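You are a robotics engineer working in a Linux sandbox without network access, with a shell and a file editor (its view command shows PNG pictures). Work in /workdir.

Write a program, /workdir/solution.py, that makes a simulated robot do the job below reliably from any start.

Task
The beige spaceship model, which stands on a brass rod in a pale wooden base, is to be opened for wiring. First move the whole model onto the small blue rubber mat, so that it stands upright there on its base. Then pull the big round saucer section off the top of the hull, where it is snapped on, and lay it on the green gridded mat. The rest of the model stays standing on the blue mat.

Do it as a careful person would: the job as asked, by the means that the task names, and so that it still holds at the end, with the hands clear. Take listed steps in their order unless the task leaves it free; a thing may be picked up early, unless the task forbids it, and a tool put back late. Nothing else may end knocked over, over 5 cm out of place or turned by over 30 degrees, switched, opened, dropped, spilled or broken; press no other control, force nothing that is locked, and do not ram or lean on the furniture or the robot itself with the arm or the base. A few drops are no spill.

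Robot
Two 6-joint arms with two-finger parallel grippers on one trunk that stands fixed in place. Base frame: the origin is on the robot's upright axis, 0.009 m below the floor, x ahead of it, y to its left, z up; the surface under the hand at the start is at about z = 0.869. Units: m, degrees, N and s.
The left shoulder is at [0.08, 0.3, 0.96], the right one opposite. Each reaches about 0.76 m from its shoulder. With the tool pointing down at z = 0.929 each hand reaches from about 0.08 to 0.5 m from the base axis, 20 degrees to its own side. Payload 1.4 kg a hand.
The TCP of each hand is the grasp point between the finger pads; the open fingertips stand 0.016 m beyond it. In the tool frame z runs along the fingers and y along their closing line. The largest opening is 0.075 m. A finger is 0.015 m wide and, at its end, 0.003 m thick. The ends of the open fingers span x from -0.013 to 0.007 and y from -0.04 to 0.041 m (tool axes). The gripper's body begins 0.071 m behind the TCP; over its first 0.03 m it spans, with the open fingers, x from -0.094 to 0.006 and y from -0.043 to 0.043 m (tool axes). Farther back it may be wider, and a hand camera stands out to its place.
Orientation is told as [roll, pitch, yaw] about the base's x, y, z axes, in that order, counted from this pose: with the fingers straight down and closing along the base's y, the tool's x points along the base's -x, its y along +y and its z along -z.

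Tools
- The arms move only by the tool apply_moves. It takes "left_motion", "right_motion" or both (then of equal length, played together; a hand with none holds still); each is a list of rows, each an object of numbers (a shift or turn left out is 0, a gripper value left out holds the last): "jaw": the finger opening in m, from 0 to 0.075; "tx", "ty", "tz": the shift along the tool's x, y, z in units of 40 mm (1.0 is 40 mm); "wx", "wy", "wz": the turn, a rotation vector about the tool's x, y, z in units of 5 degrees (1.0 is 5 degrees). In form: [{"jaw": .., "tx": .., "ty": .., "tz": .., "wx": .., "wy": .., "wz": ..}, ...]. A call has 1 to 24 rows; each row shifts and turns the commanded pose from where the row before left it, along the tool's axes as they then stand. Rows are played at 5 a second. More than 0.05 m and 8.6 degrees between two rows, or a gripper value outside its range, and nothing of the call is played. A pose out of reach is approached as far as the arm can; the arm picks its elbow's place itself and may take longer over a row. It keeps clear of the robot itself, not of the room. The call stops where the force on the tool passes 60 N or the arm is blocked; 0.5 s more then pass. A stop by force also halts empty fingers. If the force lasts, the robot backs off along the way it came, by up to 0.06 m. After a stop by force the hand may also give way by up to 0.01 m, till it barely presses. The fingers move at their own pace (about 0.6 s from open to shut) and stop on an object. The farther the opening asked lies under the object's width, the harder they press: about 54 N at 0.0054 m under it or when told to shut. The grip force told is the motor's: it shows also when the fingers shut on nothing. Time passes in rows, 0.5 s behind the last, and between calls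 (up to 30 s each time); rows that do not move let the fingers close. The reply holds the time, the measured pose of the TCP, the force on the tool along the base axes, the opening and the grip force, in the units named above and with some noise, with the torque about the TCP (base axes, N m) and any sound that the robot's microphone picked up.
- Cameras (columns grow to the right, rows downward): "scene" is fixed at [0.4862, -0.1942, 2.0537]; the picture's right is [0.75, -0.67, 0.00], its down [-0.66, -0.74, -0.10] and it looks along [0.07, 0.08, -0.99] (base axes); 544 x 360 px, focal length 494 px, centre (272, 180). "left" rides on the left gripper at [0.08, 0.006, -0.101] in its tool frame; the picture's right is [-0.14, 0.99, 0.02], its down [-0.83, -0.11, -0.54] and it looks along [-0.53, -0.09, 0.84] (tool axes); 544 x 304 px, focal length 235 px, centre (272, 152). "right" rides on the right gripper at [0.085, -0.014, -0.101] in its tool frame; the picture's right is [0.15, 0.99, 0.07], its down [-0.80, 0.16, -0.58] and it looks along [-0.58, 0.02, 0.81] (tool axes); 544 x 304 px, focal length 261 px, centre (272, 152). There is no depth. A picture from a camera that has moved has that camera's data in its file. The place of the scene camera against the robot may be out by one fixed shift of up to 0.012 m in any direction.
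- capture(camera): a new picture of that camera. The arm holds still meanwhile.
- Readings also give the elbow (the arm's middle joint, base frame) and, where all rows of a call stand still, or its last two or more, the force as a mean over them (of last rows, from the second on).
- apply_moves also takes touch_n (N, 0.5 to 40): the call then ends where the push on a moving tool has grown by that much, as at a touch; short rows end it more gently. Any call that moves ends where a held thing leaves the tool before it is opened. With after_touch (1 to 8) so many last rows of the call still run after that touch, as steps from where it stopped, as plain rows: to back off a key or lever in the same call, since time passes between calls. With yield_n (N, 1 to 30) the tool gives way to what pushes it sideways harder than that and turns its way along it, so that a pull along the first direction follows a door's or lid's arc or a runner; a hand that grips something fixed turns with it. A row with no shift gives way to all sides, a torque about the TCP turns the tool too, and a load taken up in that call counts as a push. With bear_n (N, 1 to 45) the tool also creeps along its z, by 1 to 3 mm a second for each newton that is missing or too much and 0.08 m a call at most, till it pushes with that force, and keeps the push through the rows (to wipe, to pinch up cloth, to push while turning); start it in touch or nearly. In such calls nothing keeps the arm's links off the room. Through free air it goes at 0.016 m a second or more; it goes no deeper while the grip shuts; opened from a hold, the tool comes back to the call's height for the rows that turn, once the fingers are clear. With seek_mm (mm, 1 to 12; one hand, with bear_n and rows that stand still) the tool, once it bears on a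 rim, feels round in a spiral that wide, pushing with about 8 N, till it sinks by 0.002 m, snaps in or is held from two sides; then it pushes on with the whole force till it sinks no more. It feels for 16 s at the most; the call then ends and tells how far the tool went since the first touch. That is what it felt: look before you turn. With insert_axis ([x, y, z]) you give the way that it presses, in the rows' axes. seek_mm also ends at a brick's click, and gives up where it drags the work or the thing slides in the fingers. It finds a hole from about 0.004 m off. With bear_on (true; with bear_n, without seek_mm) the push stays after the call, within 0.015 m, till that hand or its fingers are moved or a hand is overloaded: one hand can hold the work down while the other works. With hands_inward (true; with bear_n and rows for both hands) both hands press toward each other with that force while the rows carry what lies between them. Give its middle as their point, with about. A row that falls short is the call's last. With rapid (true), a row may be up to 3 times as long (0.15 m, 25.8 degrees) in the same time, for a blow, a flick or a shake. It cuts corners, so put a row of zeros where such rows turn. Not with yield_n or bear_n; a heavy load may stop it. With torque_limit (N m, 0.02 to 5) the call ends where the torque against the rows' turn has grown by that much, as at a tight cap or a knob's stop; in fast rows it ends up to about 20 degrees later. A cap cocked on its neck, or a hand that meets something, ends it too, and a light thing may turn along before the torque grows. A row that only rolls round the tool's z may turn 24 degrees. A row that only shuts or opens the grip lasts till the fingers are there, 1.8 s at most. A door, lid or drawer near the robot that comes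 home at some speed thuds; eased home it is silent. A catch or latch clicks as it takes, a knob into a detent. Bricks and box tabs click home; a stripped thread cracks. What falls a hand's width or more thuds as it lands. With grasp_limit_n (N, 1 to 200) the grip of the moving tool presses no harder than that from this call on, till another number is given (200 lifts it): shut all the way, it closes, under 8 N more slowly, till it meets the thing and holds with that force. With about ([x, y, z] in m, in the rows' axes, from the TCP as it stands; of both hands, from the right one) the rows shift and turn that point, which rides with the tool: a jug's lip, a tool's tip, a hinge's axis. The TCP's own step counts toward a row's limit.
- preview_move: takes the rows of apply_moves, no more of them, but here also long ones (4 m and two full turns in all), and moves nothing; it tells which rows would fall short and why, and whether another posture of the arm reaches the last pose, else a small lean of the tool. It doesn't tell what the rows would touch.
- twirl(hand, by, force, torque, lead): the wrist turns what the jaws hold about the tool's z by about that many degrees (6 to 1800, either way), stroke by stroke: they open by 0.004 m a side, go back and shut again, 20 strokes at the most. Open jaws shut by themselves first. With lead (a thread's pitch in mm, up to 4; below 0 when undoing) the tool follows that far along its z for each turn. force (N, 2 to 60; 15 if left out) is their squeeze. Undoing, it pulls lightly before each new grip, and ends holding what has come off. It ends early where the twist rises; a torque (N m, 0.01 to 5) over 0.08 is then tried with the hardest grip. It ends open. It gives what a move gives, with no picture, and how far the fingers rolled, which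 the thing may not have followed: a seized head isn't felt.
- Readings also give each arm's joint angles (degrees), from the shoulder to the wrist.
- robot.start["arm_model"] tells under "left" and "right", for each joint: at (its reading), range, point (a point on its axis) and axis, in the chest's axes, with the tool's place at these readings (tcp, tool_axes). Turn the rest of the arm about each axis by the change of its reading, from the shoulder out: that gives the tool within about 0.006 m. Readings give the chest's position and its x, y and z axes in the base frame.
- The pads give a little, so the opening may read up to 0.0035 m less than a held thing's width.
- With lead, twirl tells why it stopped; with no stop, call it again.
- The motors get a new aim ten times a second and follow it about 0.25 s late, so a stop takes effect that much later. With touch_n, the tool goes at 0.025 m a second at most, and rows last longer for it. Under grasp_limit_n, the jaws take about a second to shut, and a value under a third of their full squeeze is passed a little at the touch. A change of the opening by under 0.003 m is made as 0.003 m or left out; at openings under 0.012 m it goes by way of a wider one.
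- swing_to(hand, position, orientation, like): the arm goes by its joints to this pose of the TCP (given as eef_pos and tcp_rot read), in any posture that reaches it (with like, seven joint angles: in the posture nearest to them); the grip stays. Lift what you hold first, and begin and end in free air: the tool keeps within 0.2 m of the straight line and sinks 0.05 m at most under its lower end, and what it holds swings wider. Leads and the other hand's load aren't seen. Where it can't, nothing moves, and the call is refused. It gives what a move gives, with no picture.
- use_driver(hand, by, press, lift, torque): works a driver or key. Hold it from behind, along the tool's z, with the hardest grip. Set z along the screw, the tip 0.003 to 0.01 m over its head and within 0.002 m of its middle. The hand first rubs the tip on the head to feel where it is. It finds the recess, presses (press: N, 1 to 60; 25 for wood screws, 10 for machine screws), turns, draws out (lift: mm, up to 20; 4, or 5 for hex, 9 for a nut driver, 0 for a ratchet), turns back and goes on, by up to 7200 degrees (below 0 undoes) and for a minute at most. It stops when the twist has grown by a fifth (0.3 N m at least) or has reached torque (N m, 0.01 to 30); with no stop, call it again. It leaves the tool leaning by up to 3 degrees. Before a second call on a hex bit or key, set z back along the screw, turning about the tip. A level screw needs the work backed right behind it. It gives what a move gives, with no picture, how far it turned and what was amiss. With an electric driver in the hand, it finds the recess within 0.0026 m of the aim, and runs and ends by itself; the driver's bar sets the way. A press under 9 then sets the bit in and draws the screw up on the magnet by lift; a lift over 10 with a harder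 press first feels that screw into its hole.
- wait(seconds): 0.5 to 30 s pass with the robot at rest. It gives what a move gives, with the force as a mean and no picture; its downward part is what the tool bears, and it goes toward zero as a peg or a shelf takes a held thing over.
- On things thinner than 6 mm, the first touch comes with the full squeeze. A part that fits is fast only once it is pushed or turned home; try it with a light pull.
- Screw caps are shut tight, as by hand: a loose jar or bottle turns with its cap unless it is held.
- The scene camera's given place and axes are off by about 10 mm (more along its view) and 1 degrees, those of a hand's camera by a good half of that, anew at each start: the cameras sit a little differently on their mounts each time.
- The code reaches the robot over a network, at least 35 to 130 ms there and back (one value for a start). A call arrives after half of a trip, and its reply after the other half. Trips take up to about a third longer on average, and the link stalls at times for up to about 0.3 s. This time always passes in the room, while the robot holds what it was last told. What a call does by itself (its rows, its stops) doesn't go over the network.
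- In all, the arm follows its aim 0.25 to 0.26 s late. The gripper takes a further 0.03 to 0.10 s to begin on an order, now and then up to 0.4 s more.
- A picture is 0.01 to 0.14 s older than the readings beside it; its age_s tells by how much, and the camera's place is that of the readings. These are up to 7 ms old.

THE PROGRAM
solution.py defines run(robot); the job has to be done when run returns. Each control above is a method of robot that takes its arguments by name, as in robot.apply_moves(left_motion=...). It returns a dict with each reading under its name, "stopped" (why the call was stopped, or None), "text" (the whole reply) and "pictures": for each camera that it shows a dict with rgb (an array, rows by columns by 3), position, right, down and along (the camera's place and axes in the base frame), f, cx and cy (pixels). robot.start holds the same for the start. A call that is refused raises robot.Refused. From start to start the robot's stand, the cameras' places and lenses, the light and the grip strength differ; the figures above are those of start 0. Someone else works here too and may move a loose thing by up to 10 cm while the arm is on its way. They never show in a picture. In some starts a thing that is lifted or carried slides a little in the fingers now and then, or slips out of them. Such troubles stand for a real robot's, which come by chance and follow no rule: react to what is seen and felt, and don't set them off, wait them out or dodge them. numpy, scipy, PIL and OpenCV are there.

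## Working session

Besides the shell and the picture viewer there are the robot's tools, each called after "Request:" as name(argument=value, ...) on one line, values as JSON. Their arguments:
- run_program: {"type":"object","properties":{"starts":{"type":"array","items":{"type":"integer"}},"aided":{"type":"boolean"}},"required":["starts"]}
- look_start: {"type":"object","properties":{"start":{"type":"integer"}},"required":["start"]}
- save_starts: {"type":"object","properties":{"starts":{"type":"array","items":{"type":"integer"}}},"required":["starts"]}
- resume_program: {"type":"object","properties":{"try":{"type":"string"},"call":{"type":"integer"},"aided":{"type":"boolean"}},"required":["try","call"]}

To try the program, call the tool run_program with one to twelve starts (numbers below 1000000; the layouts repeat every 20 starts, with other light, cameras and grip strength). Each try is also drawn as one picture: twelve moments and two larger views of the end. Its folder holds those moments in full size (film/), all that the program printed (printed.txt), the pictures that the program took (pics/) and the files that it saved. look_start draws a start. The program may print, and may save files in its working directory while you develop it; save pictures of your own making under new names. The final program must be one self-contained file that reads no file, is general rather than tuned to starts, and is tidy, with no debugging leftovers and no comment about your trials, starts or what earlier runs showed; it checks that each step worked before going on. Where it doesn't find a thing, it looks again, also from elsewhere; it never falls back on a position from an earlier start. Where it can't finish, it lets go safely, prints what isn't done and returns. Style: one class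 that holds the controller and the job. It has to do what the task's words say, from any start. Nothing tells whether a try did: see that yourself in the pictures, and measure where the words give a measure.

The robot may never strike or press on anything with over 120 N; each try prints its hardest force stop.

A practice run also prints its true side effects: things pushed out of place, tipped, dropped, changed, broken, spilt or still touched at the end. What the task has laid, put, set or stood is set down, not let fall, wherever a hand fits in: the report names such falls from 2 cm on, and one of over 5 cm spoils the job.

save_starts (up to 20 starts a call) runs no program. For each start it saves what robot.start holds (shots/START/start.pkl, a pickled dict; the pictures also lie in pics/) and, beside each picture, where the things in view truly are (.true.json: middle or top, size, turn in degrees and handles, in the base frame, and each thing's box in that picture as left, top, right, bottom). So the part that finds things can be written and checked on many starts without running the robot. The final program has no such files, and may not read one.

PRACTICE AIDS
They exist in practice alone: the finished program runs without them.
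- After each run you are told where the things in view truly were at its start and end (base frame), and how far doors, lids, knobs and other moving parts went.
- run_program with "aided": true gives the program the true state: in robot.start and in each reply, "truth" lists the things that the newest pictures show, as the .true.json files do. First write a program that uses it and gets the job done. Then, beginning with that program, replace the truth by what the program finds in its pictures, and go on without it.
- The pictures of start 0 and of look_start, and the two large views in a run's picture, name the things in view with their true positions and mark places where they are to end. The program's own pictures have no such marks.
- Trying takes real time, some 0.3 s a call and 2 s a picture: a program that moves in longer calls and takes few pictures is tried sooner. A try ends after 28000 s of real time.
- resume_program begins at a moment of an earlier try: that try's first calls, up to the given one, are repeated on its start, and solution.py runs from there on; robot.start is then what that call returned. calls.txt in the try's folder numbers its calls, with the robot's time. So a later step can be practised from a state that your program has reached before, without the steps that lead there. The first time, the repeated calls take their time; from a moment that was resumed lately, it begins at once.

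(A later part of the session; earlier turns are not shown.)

```bash
cd /workdir && wc -l main.py dbg.py && sed -n 1,420p main.py
```

```text
 1103 main.py
   83 dbg.py
 1186 total
"""Stand the spaceship model on the blue mat, pull its saucer off and lay that on the green mat.

Poses are 4 x 4 matrices in the base frame; units are m, degrees and N. The model's own frame has
its origin on the bench under the rod, x toward the saucer and z up.
"""
from itertools import product
from types import SimpleNamespace

import cv2
import numpy as np
from scipy.linalg import block_diag
from scipy.optimize import minimize
from scipy.spatial import ConvexHull
from scipy.spatial.transform import Rotation

SIDES = ("left", "right")
OTHER = {"left": "right", "right": "left"}
UP = np.array([0.0, 0.0, 1.0])
JOINTS = [0, 1, 3, 4, 5, 6]              # the third of the seven angles read is a dummy
BENCH_GUESS = 0.862                      # where the search begins; the height is then measured
BENCH_AREA = ((0.2, 1.0), (-0.7, 0.7))
SEEN = 0.56                              # share of an outline that a picture has to bear out

OPEN = 0.075
AJAR = 0.034                             # opened wider, the fingers' roots would hook the wire loop
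ROD_GRIP = 40
SAUCER_GRIP = 24                         # thin plastic: it does not stand the full squeeze
SAUCER_WEIGHT = 1.0
MOST_PULL = 24
CARRY_HEIGHT = 0.027
STANDOFF = 0.12                          # a grasp is begun and ended this far back
ROD_HEIGHT = 0.202
ROD_ANGLES = (60, 65, 55, 70, 75, 50, 80, 85, 90)  # to the hull's axis: these lead through the loop

MAT_SIZES = {"blue": (0.19, 0.11, 0.005), "green": (0.30, 0.22, 0.003)}
BASE_TURN = 111.8                        # the wooden base's long side, from the hull's axis
MIDDLE = np.array([-0.02, -0.008, 0.0])  # between the middles of the base and of the whole model
SEAT = np.array([0.113, 0.0, 0.368])     # the saucer's middle while it is snapped on


# ---------------------------------------------------------------- geometry

def pose(position=(0, 0, 0), axes=None):
    T = np.eye(4)
    T[:3, 3] = position
    if axes is not None:
        T[:3, :3] = axes
    return T


def turn(axis, degrees):
    return pose(axes=Rotation.from_euler(axis, degrees, degrees=True).as_matrix())


def apply(T, points):
    return np.asarray(points, float) @ T[:3, :3].T + T[:3, 3]


def heading(vector):
    return np.degrees(np.arctan2(vector[1], vector[0]))


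def wrap(degrees, period=360):
    return (degrees + period / 2) % period - period / 2


def upright(T):
    return pose(T[:3, 3]) @ turn("z", heading(T[:, 0]))


def difference(A, B):
    """The shift and the rotation vector (radians) that lead from pose A to pose B."""
    return np.r_[B[:3, 3] - A[:3, 3], Rotation.from_matrix(B[:3, :3] @ A[:3, :3].T).as_rotvec()]


def apart(A, B):
    """The distance and the angle between two poses."""
    step = difference(A, B)
    return np.array([np.linalg.norm(step[:3]), np.degrees(np.linalg.norm(step[3:]))])


def displaced(T, step, pivot):
    """A pose turned about the pivot and then shifted; step is as difference gives it."""
    return pose(pivot + step[:3], Rotation.from_rotvec(step[3:]).as_matrix()) @ pose(-pivot) @ T


def between(A, B, share):
    return displaced(A, share * difference(A, B), A[:3, 3])


def grasp_at(point, azimuth, beyond, dip=0, roll=0):
    """The tool aimed at a point, dip degrees under level, with its TCP that far beyond the point."""
    return (pose(point) @ turn("z", azimuth) @ pose((beyond, 0, 0))
            @ turn("y", 90 + dip) @ turn("z", roll))


def backed(T, distance):
    """The tool drawn back on the level."""
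    return pose(-distance * turn("z", heading(T[:, 2]))[:3, 0]) @ T


def ring(centre, radius):
    angles = np.arange(16) * np.pi / 8
    return centre + radius * np.c_[np.cos(angles), np.sin(angles), np.zeros(16)]


def box(xs, ys, zs):
    return np.array(list(product(xs, ys, zs)), float)


# ---------------------------------------------------------------- shapes

def shape_of(solids, lines=()):
    """Convex solids (by their corners) and closed lines on them, each with the way it faces."""
    return SimpleNamespace(
        solids=solids, lines=lines, corners=np.vstack(solids + [line for line, _ in lines]),
        faces=[np.unique(ConvexHull(solid).equations.round(6), axis=0) for solid in solids])


def rod_at(height):
    """The rod's middle at a height: it leans a little."""
    return np.array([0.009, -0.03, 0.0]) * (0.28 - height) + height * UP


def hull_parts():
    base = apply(pose((0.0015, -0.0085, 0)) @ turn("z", BASE_TURN),
                 box((-0.1055, 0.1055), (-0.057, 0.057), (0, 0.07)))
    rod = np.vstack([ring(rod_at(z), 0.005) for z in np.linspace(0.07, 0.288, 6)])
    angles = np.linspace(0, np.pi, 13)
    across, down = (np.sign(v) * np.abs(v) ** 0.8 for v in (np.cos(angles), np.sin(angles)))
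    hull = np.vstack([np.c_[np.full(13, x), width * across, 0.343 - depth * down] for x, width, depth in (
        (-0.2055, 0.02, 0.0225), (-0.16, 0.03, 0.032), (-0.11, 0.033, 0.043), (-0.055, 0.038, 0.0515),
        (0, 0.04, 0.055), (0.055, 0.039, 0.0535), (0.109, 0.031, 0.043))])
    wings = np.vstack([box((x,), (-y, y), (0.341, 0.343))
                       for x, y in ((-0.001, 0.035), (-0.036, 0.072), (-0.087, 0.0685), (-0.181, 0.024))])
    tape = box((-0.198, -0.143), (-0.01, 0.014), (0.343,))[[0, 1, 3, 2]]
    collar = ring(rod_at(0.288), 0.01)
    return [rod, base, hull, wings], [(base[[1, 3, 7, 5]], UP), (tape, UP), (collar, -UP)]


def saucer_parts(middle):
    def rings(*profile):
        return [ring(middle + z * UP, radius) for radius, z in profile]

    lens = rings((0.111, -0.0035), (0.111, 0.005), (0.07, -0.013), (0.07, 0.0125), (0.03, -0.0205), (0.03, 0.0195))
    dome = rings((0.03, 0.0195), (0.03, 0.0205), (0.015, 0.027))
    band = rings((0.0845, 0.008), (0.0755, 0.01))
    return [np.vstack(lens), np.vstack(dome)], [(line, UP) for line in band]


def whole_parts():
    neck = box((0.004, 0.085), (-0.031, 0.031), (0.343, 0.36))
    (hull, hull_lines), (saucer, saucer_lines) = hull_parts(), saucer_parts(SEAT)
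    return hull + saucer + [neck], hull_lines + saucer_lines


def hand_solids(opening):
    """What the gripper covers in its own camera's picture, in the tool frame."""
    y = opening / 2
    finger = np.vstack([box((-0.01, 0.007), (y, y + 0.003), (0.016,)),
                        box((-0.055, 0.007), (y, y + 0.024), (-0.053,)),
                        box((-0.07, 0.007), (y, y + 0.024), (-0.071, -0.09))])
    return [finger, finger * (1, -1, 1), box((-0.094, 0.008), (-0.05, 0.05), (-0.1, -0.071))]


HULL = shape_of(*hull_parts())
WHOLE = shape_of(*whole_parts())
SAUCER = shape_of(*saucer_parts(np.zeros(3)))
WIRE = shape_of([box((-0.118, 0.033), (-0.044, 0), (0.1, 0.3)), box((-0.215, -0.08), (-0.005, 0.005), (0.235, 0.3))])
FINGER_EDGE = np.array([(-0.0655, 0.038, -0.071), (-0.0067, 0.038, 0.0135), (0.0074, 0.038, 0.0135),
                        (0.0074, 0.04, 0.0135), (0.0074, 0.045, -0.014), (0.0074, 0.0613, -0.054),
                        (0.0074, 0.0613, -0.071), (0.0074, 0.038, -0.071)])
FINGERS = shape_of([], [(FINGER_EDGE * (1, sign, 1), np.array([1.0, 0, 0])) for sign in (1, -1)])
HAND_BALLS = np.array(  # x, y, z and radius, in the tool frame: fingers, rail, motors and camera
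    [(x, y * sign, z, r) for sign in (1, -1) for x, y, z, r in (
        (-0.003, 0.038, 0.009, 0.008), (-0.012, 0.04, -0.022, 0.015),
        (-0.012, 0.046, -0.06, 0.018), (-0.05, 0.046, -0.06, 0.018))]
    + [(x, y, -0.09, 0.02) for x in (-0.012, -0.044, -0.076) for y in (-0.044, -0.015, 0.015, 0.044)]
    + [(-0.044, 0, -0.13, 0.035), (-0.044, 0, -0.17, 0.04), (0.04, 0, -0.125, 0.012), (0.088, 0, -0.11, 0.022)])


def hidden_by(shape, points, eye):
    """Which points lie behind one of the shape's solids, as seen from the eye."""
    hidden = np.zeros(len(points), bool)
    for faces in shape.faces:
        rate = (eye - points) @ faces[:, :3].T
        cross = -(points @ faces[:, :3].T + faces[:, 3] + 0.0015) / np.where(np.abs(rate) < 1e-9, 1e-9, rate)
        hidden |= np.where(rate < 0, cross, 0).max(1, initial=0) < np.where(rate < 0, 1, cross).min(1, initial=1)
    return hidden


def obstacle(shape, T):
    """The face planes of a shape's solids in the base frame."""
    return [faces @ np.linalg.inv(T) for faces in shape.faces]


# ---------------------------------------------------------------- pictures

def camera_pose(picture):
    axes = Rotation.from_matrix(np.c_[picture["right"], picture["down"], picture["along"]])
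    return pose(picture["position"], axes.as_matrix())


def view_of(picture, camera):
    """A picture with its camera's pose, its edges and a mask of the part that may be used."""
    rgb = np.asarray(picture["rgb"], np.float32) / 255
    lab = cv2.GaussianBlur(cv2.cvtColor(rgb, cv2.COLOR_RGB2Lab), (0, 0), 0.9)
    gx, gy = (cv2.Sobel(lab, cv2.CV_32F, *order, scale=0.125) for order in ((1, 0), (0, 1)))
    power = (gx * gx + gy * gy).sum(2)
    noise = float(np.clip(4 * np.percentile(power, 30), 0.1, 1.5))
    # Edge directions are kept as doubled angles, so that polarity and contrast hardly matter.
    grain = np.dstack([(gx * gx - gy * gy).sum(2), 2 * (gx * gy).sum(2)]) / (power + noise)[..., None]
    free = np.zeros(power.shape, np.uint8)
    free[2:-2, 2:-2] = 1
    return SimpleNamespace(rgb=rgb, grain=grain, contrast=np.sqrt(power), free=free, f=picture["f"],
                           eye=camera[:3, 3], axes=camera[:3, :3],
                           centre=np.float32([picture["cx"], picture["cy"]]) - 0.5)


def project(view, points):
    local = (points - view.eye) @ view.axes
    return view.centre + view.f * local[..., :2] / np.maximum(local[..., 2:], 0.005)


def depth_of(view, points):
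    return (points - view.eye) @ view.axes[:, 2]


def sample(image, pixels, how=cv2.INTER_LINEAR):
    return cv2.remap(image, np.ascontiguousarray(pixels, np.float32), None, how)


def without(view, solids, margin=3):
    """The view with the part masked that some solids cover."""
    free = view.free.copy()
    for solid in solids:
        ahead = solid[depth_of(view, solid) > 0.005]
        if len(ahead) > 2:
            border = cv2.convexHull(project(view, ahead).round().astype(np.int32))
            cv2.fillConvexPoly(free, border, 0)
            cv2.polylines(free, [border], True, 0, 2 * margin)
    return SimpleNamespace(**{**vars(view), "free": free})


def outline(view, shape, T, step):
    """Points every few pixels along those edges of a shape that the view would show."""
    corners, eye = apply(T, shape.corners), apply(np.linalg.inv(T), view.eye)
    pixels, depth = project(view, corners), depth_of(view, corners)
    loops, first = [], 0
    for solid in shape.solids:
        ids = first + np.flatnonzero(depth[first:first + len(solid)] > 0.01)
        if len(ids) > 2:
            loops.append(ids[cv2.convexHull(pixels[ids].astype(np.float32), returnPoints=False)[:, 0]])
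        first += len(solid)
    for line, facing in shape.lines:
        ids, ray = first + np.arange(len(line)), eye - line.mean(0)
        if ray @ facing > 0.15 * np.linalg.norm(ray) and depth[ids].min() > 0.01:
            loops.append(ids)
        first += len(line)
    points, along = [np.zeros((0, 3))], [np.zeros((0, 2))]
    for loop in loops:
        lengths = np.linalg.norm(pixels[np.roll(loop, -1)] - pixels[loop], axis=1)
        ends = np.cumsum(lengths)
        at = np.arange(step / 2, ends[-1], step)
        k = np.searchsorted(ends, at)
        a, b, s = loop[k], np.roll(loop, -1)[k], 1 - (ends[k] - at) / lengths[k]
        s = s * depth[a] / (s * depth[a] + (1 - s) * depth[b])
        points.append(corners[a] + s[:, None] * (corners[b] - corners[a]))
        along.append(pixels[b] - pixels[a])
    points, along = np.vstack(points), np.vstack(along)
    pixels = project(view, points)
    keep = (np.abs(pixels - view.centre) < view.centre + 40).all(1)
    keep[keep] = ~hidden_by(shape, apply(np.linalg.inv(T), points[keep]), eye)
    angle = np.arctan2(along[keep, 0], -along[keep, 1])
    return SimpleNamespace(points=points[keep], pixels=pixels[keep], normal=np.c_[np.cos(angle), np.sin(angle)],
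                           grain=np.c_[np.cos(2 * angle), np.sin(2 * angle)])


def match(view, edge, reach):
    """For each outline point, the distance to a like edge in the picture, and the belief in it."""
    offsets = np.arange(-np.ceil(2.5 * reach) - 1, np.ceil(2.5 * reach) + 1.1, 0.5)
    across = edge.pixels[:, None] + offsets[:, None] * edge.normal[:, None]
    likeness = np.maximum((sample(view.grain, across) * edge.grain[:, None]).sum(2), 0)
    likeness *= sample(view.free, across, cv2.INTER_NEAREST)
    contrast = sample(view.contrast, across, cv2.INTER_CUBIC)
    peak = (contrast[:, 1:-1] >= contrast[:, 2:]) & (contrast[:, 1:-1] > contrast[:, :-2])
    weight = (likeness ** 3 * np.sqrt(np.clip(contrast, 0, 6)))[:, 1:-1] * peak
    weight *= np.exp(-0.5 * (offsets[1:-1] / reach) ** 2)
    total = weight.sum(1)
    return weight @ offsets[1:-1] / (total + 1e-9), total / (total + 0.15)


def soft_edges(view, blur):
    return cv2.GaussianBlur(view.grain * view.free[..., None], (0, 0), blur)


def agreement(view, field, edge, steps, pivot):
    """How well an outline lies on the picture's edges after each of many displacements."""
    every = 1 + len(edge.points) // 220
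    levers = (edge.points[::every] - pivot).T.astype(np.float32)
    turns = (view.axes.T @ Rotation.from_rotvec(steps[:, 3:]).as_matrix()).astype(np.float32)
    local = turns @ levers + ((pivot + steps[:, :3] - view.eye) @ view.axes).astype(np.float32)[..., None]
    pixels = (view.f * local[:, :2] / np.maximum(local[:, 2:], 0.005)).transpose(0, 2, 1) + view.centre
    found = sample(field, pixels).reshape(len(steps), -1)
    return found @ edge.grain[::every].astype(np.float32).ravel() / levers.shape[1]


def refine(view, shape, T, guess, pivot, spread):
    """Draw a pose onto the edges near it."""
    for reach in (3, 2, 2, 1.4, 1.4, 1, 1, 1, 1):
        edge = outline(view, shape, T, 3)
        if len(edge.points) < 10:
            break
        gap, belief = match(view, edge, reach)
        slope = np.stack([((project(view, edge.points + 1e-4 * axis) - edge.pixels) * edge.normal).sum(1)
                          for axis in np.eye(3)], 1) * 1e4
        J = np.c_[slope, np.cross(edge.points - pivot, slope)] * spread
        drift = difference(pose(pivot), T @ np.linalg.inv(guess) @ pose(pivot)) / spread
        W = J.T * belief / (2 * reach ** 2)
        T = displaced(T, spread * np.linalg.solve(W @ J + np.eye(6), W @ gap - drift), pivot)
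    return T


def support(view, shape, T):
    """The evidence for a pose, and the share of its visible outline that the picture bears out."""
    edge = outline(view, shape, T, 3)
    if len(edge.points) < 10:
        return 0.0, 0.0
    matched = match(view, edge, 1)[1].sum()
    visible = int(sample(view.free, edge.pixels[None], cv2.INTER_NEAREST).sum())
    return matched - 0.25 * visible, matched / max(visible, 180)


def likeliest(view, shape, poses):
    """The pose with the most evidence, and the share of its outline that is borne out."""
    (_, share), T = max(((support(view, shape, T), T) for T in poses), key=lambda item: item[0])
    return T, share


def fit(view, shape, guess, pivot, shift, swing):
    """The likeliest pose near a guess that may be out by shift, and by swing about the pivot."""
    spread = np.r_[np.ones(3) * shift, np.ones(3) * np.radians(swing)]
    edge = outline(view, shape, guess, 6)
    if len(edge.points) < 15:
        return guess, 0.0
    random = np.random.default_rng(0)
    draws = random.normal(size=(12000, 6))
    for blur, keep, scatter in ((3.5, 120, 0.25), (2.2, 80, 0.12), (1.2, 300, 0)):
        score = agreement(view, soft_edges(view, blur), edge, draws * spread, pivot)
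        draws = draws[np.argsort(0.003 * (draws ** 2).sum(1) - score)[:keep]]
        if scatter:
            draws = np.vstack([draws, np.repeat(draws, 50, 0) + scatter * random.normal(size=(50 * keep, 6))])
    results = [refine(view, shape, guess, guess, pivot, spread)]
    while len(draws) and len(results) < 7:
        results.append(refine(view, shape, displaced(guess, draws[0] * spread, pivot), guess, pivot, spread))
        draws = draws[np.linalg.norm(draws - draws[0], axis=1) > 0.8]
    return likeliest(view, shape, results)


def search(view, shape, height, headings, tilt):
    """The likeliest pose of a shape anywhere on the bench."""
    field, tile = soft_edges(view, 3), 0.2
    offsets = np.linspace(-tile / 2, tile / 2, 19)
    steps = np.c_[box(offsets, offsets, (0,)), np.zeros((len(offsets) ** 2, 3))]
    found = []
    for x, y in product(*(np.arange(low + tile / 2, high, tile) for low, high in BENCH_AREA)):
        here = []
        for azimuth in headings:
            T = pose((x, y, height)) @ turn("z", azimuth)
            edge = outline(view, shape, T, 12)
            if len(edge.points) > 25:
                score = agreement(view, field, edge, steps, T[:3, 3]) * np.sqrt(len(edge.points))
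                here.append((score.max(), pose(steps[score.argmax(), :3]) @ T))
        found += sorted(here, key=lambda item: -item[0])[:3]
    best = sorted(found, key=lambda item: -item[0])[:6]
    fits = [fit(view, shape, T, apply(T, shape.corners.mean(0)), 0.014, (tilt, tilt, 5))[0] for _, T in best]
    return likeliest(view, shape, fits) if fits else (None, 0.0)


def find_mat(view, colour, height, known):
    """A mat's place, heading and scale from the pixels of its colour; None where it isn't seen.

    Masked pixels count neither way, so a known mat is kept as long as nothing speaks against it.
    """
    red, green, blue = np.log(cv2.GaussianBlur(view.rgb, (0, 0), 0.7) + 0.02).transpose(2, 0, 1)
    margins = ((blue - red - 0.2, green - red - 0.05, blue - green) if colour == "blue"
               else (green - red - 0.02, green - blue - 0.04, 2 * green - red - blue - 0.2))
    cell, corner = 0.004, np.array([low for low, _ in BENCH_AREA])
    x, y = np.meshgrid(*(np.arange(low, high, cell) for low, high in BENCH_AREA))
    votes = sample(np.clip(np.min(margins, axis=0) / 0.05, -1, 1) * view.free,
                   project(view, np.dstack([x, y, np.full(x.shape, height)])))
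    size = np.array(MAT_SIZES[colour][:2])

    def cover(mat, x, y):
        c, s = np.cos(np.radians(mat[2])), np.sin(np.radians(mat[2]))
        u, v = c * (x - mat[0]) + s * (y - mat[1]), c * (y - mat[1]) - s * (x - mat[0])
        return np.prod([np.clip((half - np.abs(w)) / cell + 0.5, 0, 1)
                        for half, w in zip(mat[3] * size / 2, (u, v))], axis=0) * cell ** 2 / size.prod()

    def score(mat):
        return float((cover(mat, x, y) * votes).sum())

    scale = 1.0 if known is None else known[3]
    patch = np.meshgrid(*[np.arange(-50, 51) * cell] * 2)
    places = []
    for angle in range(0, 180, 6):
        _, value, _, at = cv2.minMaxLoc(cv2.filter2D(votes, -1, cover((0, 0, angle, scale), *patch),
                                                     borderType=cv2.BORDER_CONSTANT)
                                        - cv2.filter2D(np.maximum(votes, 0), -1,
                                                       cover((0, 0, angle, 1.5 * scale), *patch)
                                                       - cover((0, 0, angle, 1.15 * scale), *patch)))
        places.append((value, np.r_[corner + cell * np.array(at), angle, scale]))
    start = max(places, key=lambda item: item[0])[1]
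    unit = np.array([0.01, 0.01, 4, 0.05 if known is None else 0.0])
    mat = start + unit * minimize(lambda d: 0.001 * d @ d - score(start + unit * d), np.zeros(4),
                                  method="Powell", options={"xtol": 0.02, "ftol": 1e-3}).x
    if known is not None and score(mat) < score(known) + 0.03 and score(known) > -0.03:
        return known
    return mat if score(mat) > (0.5 if known is None else 0.05) else None
```

```bash
cd /workdir && sed -n 420,820p main.py
```

```text
def mat_pose(mat, height):
    return pose((mat[0], mat[1], height)) @ turn("z", mat[2])


# ---------------------------------------------------------------- arms

def links_of(model, chest):
    """An arm's kinematics as its readings have them."""
    axes = np.array(model["axis"])[JOINTS] @ chest[:3, :3].T
    tool = Rotation.from_matrix(np.transpose(model["tool_axes"])).as_matrix()
    return SimpleNamespace(at=np.array(model["at"])[JOINTS], limits=np.array(model["range"])[JOINTS].T,
                           points=apply(chest, np.array(model["point"])[JOINTS]),
                           axes=axes / np.linalg.norm(axes, axis=1)[:, None], tool=chest @ pose(model["tcp"], tool))


def arm_of(model, chest):
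    """An arm's kinematics, to be corrected by what its camera shows, and the state of its control.

    aim: the joint angles wanted; command: those told to the soft joints, which also hold the
    bias (steady error) and the give under load (the upward force that the tool is to exert).
    """
    nominal = links_of(model, chest)
    return SimpleNamespace(**vars(nominal), nominal=nominal, camera=None,
                           aim=nominal.at, command=nominal.at, bias=np.zeros(6), load=0.0)


def chain(arm, q):
    """The tool's pose, and a point on each joint's axis and the axis itself."""
    T, points, axes = np.eye(4), [], []
    turns = Rotation.from_rotvec(arm.axes * np.radians(q - arm.at)[:, None]).as_matrix()
    for point, axis, R in zip(arm.points, arm.axes, turns):
        points.append(apply(T, point))
        axes.append(T[:3, :3] @ axis)
        T = T @ pose(point - R @ point, R)
    return T @ arm.tool, np.array(points), np.array(axes)


def forward(arm, q):
    return chain(arm, q)[0]


def jacobian(arm, q):
    """The tool's pose, and its shift and turn for a radian of each joint."""
    tool, points, axes = chain(arm, q)
    return tool, np.c_[np.cross(axes, tool[:3, 3] - points), axes].T


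def first_doubt(arm):
    """The covariance of an arm's errors: the zero of each joint (radians), and a shift of the whole.

    The tool's place is read best while it points down; its wrist joints are the least exact.
    """
    spread = np.diag(np.r_[np.radians([0.8, 0.7, 0.7, 3, 3, 3]), 0.007, 0.007, 0.007])
    spread[6:, :6] = -jacobian(arm, np.array([0, 15, 108, 57, 90, 0]))[1][:3] @ spread[:6, :6]
    return spread @ spread.T


def inverse(arm, T, q=None):
    """The joint angles for a tool pose, nearest to q; None where it is out of reach."""
    if q is None:
        wrist = apply(T, (-0.044, 0, -0.166)) - arm.points[0]
        q = np.array([arm.axes[0, 2] * heading(wrist), 10, 110, -20, 90, 0])
    weights = np.array([1, 1, 1, 0.2, 0.2, 0.2])
    for _ in range(40):
        tool, J = jacobian(arm, q)
        error, J = weights * difference(tool, T), weights[:, None] * J
        if np.linalg.norm(error) < 2e-4:
            return q
        step = np.degrees(J.T @ np.linalg.solve(J @ J.T + 3e-5 * np.eye(6), error))
        q = np.clip(q + step * min(1, 25 / np.abs(step).max()), *arm.limits)
    return None


def easy(arm, q):
    """Whether a posture leaves room for corrections and for the joints' give."""
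    return q is not None and bool(np.all((q > arm.limits[0] + (40, 25, 34, 14, 16, 5))
                                         & (q < arm.limits[1] - (60, 10, 4, 6, 16, 5))))


def give(arm, q, load):
    """The lead that the joints' command needs for the tool to press upward with that force."""
    return np.degrees(jacobian(arm, q)[1][2] * load / (80, 80, 80, 10, 10, 10))


def balls(arm, q):
    """Balls (x, y, z, radius) that fill the hand and the links."""
    tool, points, axes = chain(arm, q)
    wrist = apply(tool, (-0.044, 0, -0.166))
    motor = wrist + 0.062 * axes[4] * np.sign((points[4] - wrist) @ axes[4])
    links = np.vstack([np.linspace(points[1], points[2], 5)[1:], np.linspace(points[2], points[3], 6)[1:], motor])
    return np.vstack([np.c_[apply(tool, HAND_BALLS[:, :3]), HAND_BALLS[:, 3]],
                      np.c_[links, np.full(len(links), 0.037)]])


def clearance(own, obstacles, others=None):
    """The least gap between an arm's balls and convex obstacles or another arm's balls."""
    gaps = [((own[:, :3] @ faces[:, :3].T + faces[:, 3]).max(1) - own[:, 3]).min() for faces in obstacles]
    if others is not None:
        gaps.append((np.linalg.norm(own[:, None, :3] - others[:, :3], axis=2) - own[:, 3:] - others[:, 3]).min())
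    return min(gaps, default=1.0)


def paced(arm, path, speed, least):
    """One posture a row along a joint path, at speed (m a row), easing in and out."""
    poses = [forward(arm, q) for q in path]
    costs = [max(*(apart(a, b) / (speed, min(7, 300 * speed))), np.abs(p - q).max() / 8, 1e-6)
             for a, b, p, q in zip(poses, poses[1:], path, path[1:])]
    marks = np.r_[0, np.cumsum(costs)]
    count = max(least, int(np.ceil(marks[-1])) + (2 if marks[-1] > 1 else 0))
    paces = np.minimum(np.minimum(np.arange(count) + 1, count - np.arange(count)), 3)
    at = marks[-1] * np.cumsum(paces) / paces.sum()
    return np.transpose([np.interp(at, marks, angles) for angles in np.transpose(path)])


def row_between(A, B):
    step = difference(np.eye(4), np.linalg.inv(A) @ B)
    return dict(zip(("tx", "ty", "tz", "wx", "wy", "wz"),
                    map(float, np.r_[step[:3] / 0.04, np.degrees(step[3:]) / 5])))


class ModelOpener:
    """The controller and the job. A RuntimeError tells of a step that cannot be done."""

    def __init__(self, robot):
        self.robot = robot
        self.reading = robot.start
        chest = pose(self.reading["chest position"], np.transpose(self.reading["chest axes"]))
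        self.arms = {side: arm_of(self.reading["arm_model"][side], chest) for side in SIDES}
        self.scene_fix = np.eye(4)  # corrects the scene camera's given pose
        self.doubt = block_diag(np.diag([0.02, 0.02, 0.007]) ** 2, *map(first_doubt, self.arms.values()))
        self.bench = BENCH_GUESS
        self.model = None           # the model's pose, and its shape with or without the saucer
        self.shape = WHOLE
        self.saucer = None          # the saucer's pose where it lies by itself
        self.mats = {"blue": None, "green": None}
        self.held = {}              # "rod" or "saucer", for each hand that is shut on one

    # ------------------------------------------------------------ moving

    def read_tool(self, side):
        axes = Rotation.from_euler("xyz", self.reading[side + "_tcp_rot"], degrees=True).as_matrix()
        return pose(self.reading[side + "_eef_pos"], axes @ np.diag([-1.0, 1, -1]))

    def joints(self, side):
        read = np.array(self.reading[side + "_joint angles"])[JOINTS]
        exact = inverse(self.arms[side].nominal, self.read_tool(side), read)
        return read if exact is None else exact

    def tool(self, side):
        return forward(self.arms[side], self.joints(side))

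    def aimed(self, side):
        return forward(self.arms[side], self.arms[side].aim)

    def follow(self, side, path, speed, load=None):
        """Lead the arm through postures while its load changes evenly. False where it was stopped."""
        arm = self.arms[side]
        load = arm.load if load is None else load
        aims = paced(arm, [arm.aim, *path], speed, 1 + int(2 * abs(load - arm.load)))
        loads = np.linspace(arm.load, load, len(aims) + 1)[1:]
        rows = []
        for aim, weight in zip(aims, loads):
            command = np.clip(aim + arm.bias + give(arm, aim, weight), arm.limits[0] + 1, arm.limits[1] - 1)
            parts = 1 + int(max(apart(forward(arm, arm.command), forward(arm, command)) / (0.047, 8.2)))
            poses = [forward(arm.nominal, q) for q in np.linspace(arm.command, command, parts + 1)]
            rows += map(row_between, poses, poses[1:])
            arm.aim, arm.command, arm.load = aim, command, weight
        rows.append({"tx": 0.0})
        for first in range(0, len(rows), 24):
            self.reading = self.robot.apply_moves(**{side + "_motion": rows[first:first + 24]})
            if self.reading["stopped"] or "out of reach" in self.reading["text"]:
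                self.resume(side)
                return False
        return True

    def resume(self, side):
        """Take up control from where the arm has come to rest."""
        arm = self.arms[side]
        if not self.gripping(side):
            arm.load = 0.0
        arm.aim, arm.bias = self.joints(side), np.zeros(6)
        arm.command = arm.aim + give(arm, arm.aim, arm.load)

    def move(self, side, target, speed=0.02, load=None):
        """Move the tool in a straight line. False where it does not get all the way."""
        arm, start = self.arms[side], self.aimed(side)
        count = 1 + int(max(apart(start, target) / (0.01, 3)))
        path = [arm.aim]
        for share in np.arange(1, count + 1) / count:
            q = inverse(arm, between(start, target, share), path[-1])
            if q is None:
                break
            path.append(q)
        return self.follow(side, path, speed, load) and len(path) > count

    def bear(self, side, load):
        return self.follow(side, [self.arms[side].aim], 0.02, load)

    def settle(self, side, within=0.002):
        """Trim the command till the tool is where it is wanted."""
        arm = self.arms[side]
        for _ in range(2):
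            if np.all(apart(self.tool(side), self.aimed(side)) < (within, 1.2)):
                break
            arm.bias = arm.bias + 0.8 * np.clip(arm.aim - self.joints(side), -4, 4)
            if not self.follow(side, [arm.aim], 0.02):
                return False
        return True

    def set_jaw(self, side, opening, force=ROD_GRIP):
        rows = [{"jaw": opening}, {"tx": 0.0}]
        self.reading = self.robot.apply_moves(**{side + "_motion": rows}, grasp_limit_n=force)

    def gripping(self, side):
        return (side in self.held and self.reading[side + "_grasp_force"] > 5
                and 0.004 < self.reading[side + "_grip_width"] < 0.045)

    def obstacles(self):
        """What an arm has to keep off: the bench, the model, its wires and a saucer that lies about."""
        found = [np.array([[0, 0, 1, -self.bench]])]
        for shape, T in ((self.shape, self.model), (WIRE, self.model), (SAUCER, self.saucer)):
            if T is not None:
                found += obstacle(shape, T)
        return found

    def tucked(self, side):
        """Postures with the hand drawn in toward the shoulder, those turned outward first."""
        arm, outward = self.arms[side], 1 if side == "left" else -1
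        return [np.array([arm.axes[0, 2] * outward * azimuth, *bend, 90, 0])
                for azimuth in (50, 70, 30, 90, 10, -10, -30, -50, -70)
                for bend in ((-45, 145, 10), (-45, 165, -20), (-40, 115, 35))]

    def route(self, side, goal):
        """The shortest of some joint paths to a posture that keeps clear of things, or None."""
        arm, other = self.arms[side], self.arms[OTHER[side]]
        obstacles, others = self.obstacles(), balls(other, other.aim)

        def gap(q):
            return clearance(balls(arm, q), obstacles, others)

        def length(stops):
            return (np.abs(np.diff(stops, axis=0)) * (1, 1, 1, 0.6, 0.5, 0.3)).max(1).sum()

        vias = [np.r_[q[:5], roll] for q in self.tucked(side) for roll in (arm.aim[5], goal[5])]
        near_start, near_goal = (sorted(vias, key=lambda q: length([end, q]))[:10] for end in (arm.aim, goal))
        ways = [[arm.aim, *via, goal] for via in [(), *zip(vias), *product(near_start, near_goal)]]
        for margin in (0.035, 0.012):
            need = min(margin, gap(arm.aim) - 0.002, gap(goal) - 0.002)
            for stops in sorted(ways, key=lambda way: length(way) + 5 * len(way)):
                path = np.vstack([np.linspace(a, b, 2 + int(np.abs(b - a).max() / 3))[1:]
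                                  for a, b in zip(stops, stops[1:])])
                if all(gap(q) >= need for q in path):
                    return path
        return None

    def travel(self, side, goal):
        path = None if goal is None else self.route(side, goal)
        self.arms[side].bias = np.zeros(6)
        return path is not None and self.follow(side, path, 0.04)

    def park(self, side, also_clear_of=()):
        """Draw an arm in, well away from the model and from other poses that it will take."""
        arm, obstacles = self.arms[side], self.obstacles()[1:]
        for T in also_clear_of:
            obstacles += obstacle(self.shape, T) + obstacle(WIRE, T)
        places = sorted(self.tucked(side), key=lambda q: -min(clearance(balls(arm, q), obstacles), 0.12))
        return np.abs(places[0] - arm.aim).max() < 1 or any(self.travel(side, q) for q in places[:4])

    # ------------------------------------------------------------ seeing

    def calibrate(self, side):
        """Find where a hand's camera truly sits, from its picture of the open fingers."""
        arm, best = self.arms[side], 0.0
        for _ in range(3):
            picture, tool = self.robot.capture(camera=side)["pictures"][side], self.read_tool(side)
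            view = view_of(picture, camera_pose(picture))
            seen, share = fit(view, FINGERS, tool, view.eye, 0.005, 0.15)
            if share > best:
                best, arm.camera = share, np.linalg.inv(seen) @ camera_pose(picture)
            if best > SEEN:
                return
            self.follow(side, [arm.aim - (0, 0, 10, 10, 0, 0)], 0.04)
        raise RuntimeError(f"the {side} camera does not show the fingers")

    def look(self, camera):
        """A new view, with the robot's own parts masked."""
        picture = self.robot.capture(camera=camera)["pictures"][camera]
        if camera == "scene":
            view, solids = view_of(picture, self.scene_fix @ camera_pose(picture)), []
        else:
            tool = self.tool(camera)
            view = view_of(picture, tool @ self.arms[camera].camera)
            solids = [apply(tool, solid) for solid in hand_solids(self.reading[camera + "_grip_width"])]
        return without(view, solids)

    def views(self):
        """Ever more views of the bench: from the scene camera, then from the free hands."""
        yield "scene", self.look("scene")
        free = [side for side in SIDES if side not in self.held]
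        for side in free:
            self.park(side)
        yield "scene", self.look("scene")
        for side, azimuth in product(free, (0, -35)):
            arm, outward = self.arms[side], 1 if side == "left" else -1
            if self.travel(side, np.array([arm.axes[0, 2] * outward * azimuth, -25, 105, 60, 90, 0])):
                yield side, self.look(side)

    def register(self, side):
        """Find the model with a hand's camera, and correct that arm and the scene camera by it.

        A Kalman filter shares the mismatch out. Gives the tool's pose in the model's frame, or None.
        """
        arm, first = self.arms[side], 3 + 9 * SIDES.index(side)
        tool, J = jacobian(arm, self.joints(side))
        H = np.zeros((6, len(self.doubt)))
        H[:, :3], H[:, first:first + 9] = -np.eye(6, 3), np.c_[J, np.eye(6, 3)]
        self.doubt[first + 6:first + 9, first + 6:first + 9] += 0.002 ** 2 * np.eye(3)
        expected = H @ self.doubt @ H.T + np.diag([0.002, 0.002, 0.004, 0.016, 0.016, 0.016]) ** 2
        spread = np.sqrt(np.diag(expected))
        seen, share = fit(self.look(side), self.shape, self.model, tool[:3, 3],
                          spread[:3] + 0.002, np.degrees(spread[3:]))
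        if share < SEEN:
            return None
        relative = np.linalg.inv(seen) @ tool
        gain = self.doubt @ H.T @ np.linalg.inv(expected)
        step = gain @ difference(tool, self.model @ relative)
        self.doubt -= gain @ H @ self.doubt
        zeros, shift = np.split(step[first:first + 9], [6])
        arm.at, arm.points, arm.tool = arm.at - np.degrees(zeros), arm.points + shift, pose(shift) @ arm.tool
        self.scene_fix, self.model = pose(step[:3]) @ self.scene_fix, pose(step[:3]) @ self.model
        self.bench += step[2]
        for colour, mat in self.mats.items():
            if mat is not None:
                self.mats[colour] = mat + np.r_[step[:2], 0, 0]
        return relative

    def see_model(self, camera, view):
        """Find the standing model in a view: near its last place, else anywhere on the bench."""
        first, share = self.model is None, 0.0
        tilt = 3 if camera != "scene" else 0.8 if first else 0.15
        if not first:
            T, share = fit(view, self.shape, self.model, self.model[:3, 3], (0.012, 0.012, 0.004), (tilt, tilt, 3))
        if share < SEEN + 0.1:
            T, share = search(view, self.shape, self.bench, range(0, 360, 8), max(tilt, 0.5))
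        if share < SEEN or support(view, HULL, T)[1] < SEEN - 0.1:
            return False
        self.model = upright(T)
        if first and camera == "scene":
            self.model[2, 3] = self.bench
            self.scene_fix = self.model @ np.linalg.inv(T)
        return True

    def see_mat(self, colour, camera, view):
        """Find a mat in a view, minding what the model, the saucer and the arms hide of it."""
        solids = [apply(T, solid) for shape, T in ((self.shape, self.model), (SAUCER, self.saucer))
                  if T is not None for solid in shape.solids]
        cube = box(*[(-1, 1)] * 3)
        solids += [ball[:3] + (ball[3] + 0.004) * cube
                   for side in SIDES if side != camera for ball in balls(self.arms[side], self.joints(side))]
        mat = find_mat(without(view, solids), colour, self.bench + MAT_SIZES[colour][2], self.mats[colour])
        if mat is not None:
            self.mats[colour] = mat
        return mat is not None

    def see_saucer(self, camera, view):
        """Find the saucer where it lies by itself."""
        share = 0.0
        if self.saucer is not None:
            T, share = fit(view, SAUCER, self.saucer, self.saucer[:3, 3], (0.015, 0.015, 0.006), (6, 6, 8))
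        if share < SEEN + 0.1:
            T, share = search(view, SAUCER, self.bench + 0.028, (0, 11), 6)
        if share >= SEEN:
            self.saucer = T
        return share >= SEEN

    def survey(self, needed):
        """Look for the model, the mats and a loose saucer; for those needed, also from elsewhere."""
        wanted = {"model": self.see_model}
        if self.shape is HULL:
            wanted["saucer"] = self.see_saucer
        wanted["blue mat"] = lambda *seen: self.see_mat("blue", *seen)
        wanted["green mat"] = lambda *seen: self.see_mat("green", *seen)
        for camera, view in self.views():
            wanted = {name: see for name, see in wanted.items() if not see(camera, view) and name in needed}
            if not wanted:
                return
        raise RuntimeError("no camera shows the " + " or the ".join(wanted))

    def look_closely(self, side):
        """Show a hand the whole model from a safe distance: the first readings may be out by centimetres."""
        arm = self.arms[side]
        for aside in (0, 20, -20):
            rod = apply(self.model, rod_at(ROD_HEIGHT))
            outward = rod - arm.points[0]
            distance = max(0.22, np.linalg.norm(outward) - 0.6)
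            if (self.travel(side, inverse(arm, grasp_at(rod, heading(outward) + aside, -distance, 18)))
                    and self.see_model("scene", self.look("scene")) and self.register(side) is not None):
                return
            self.survey(["model"])
```

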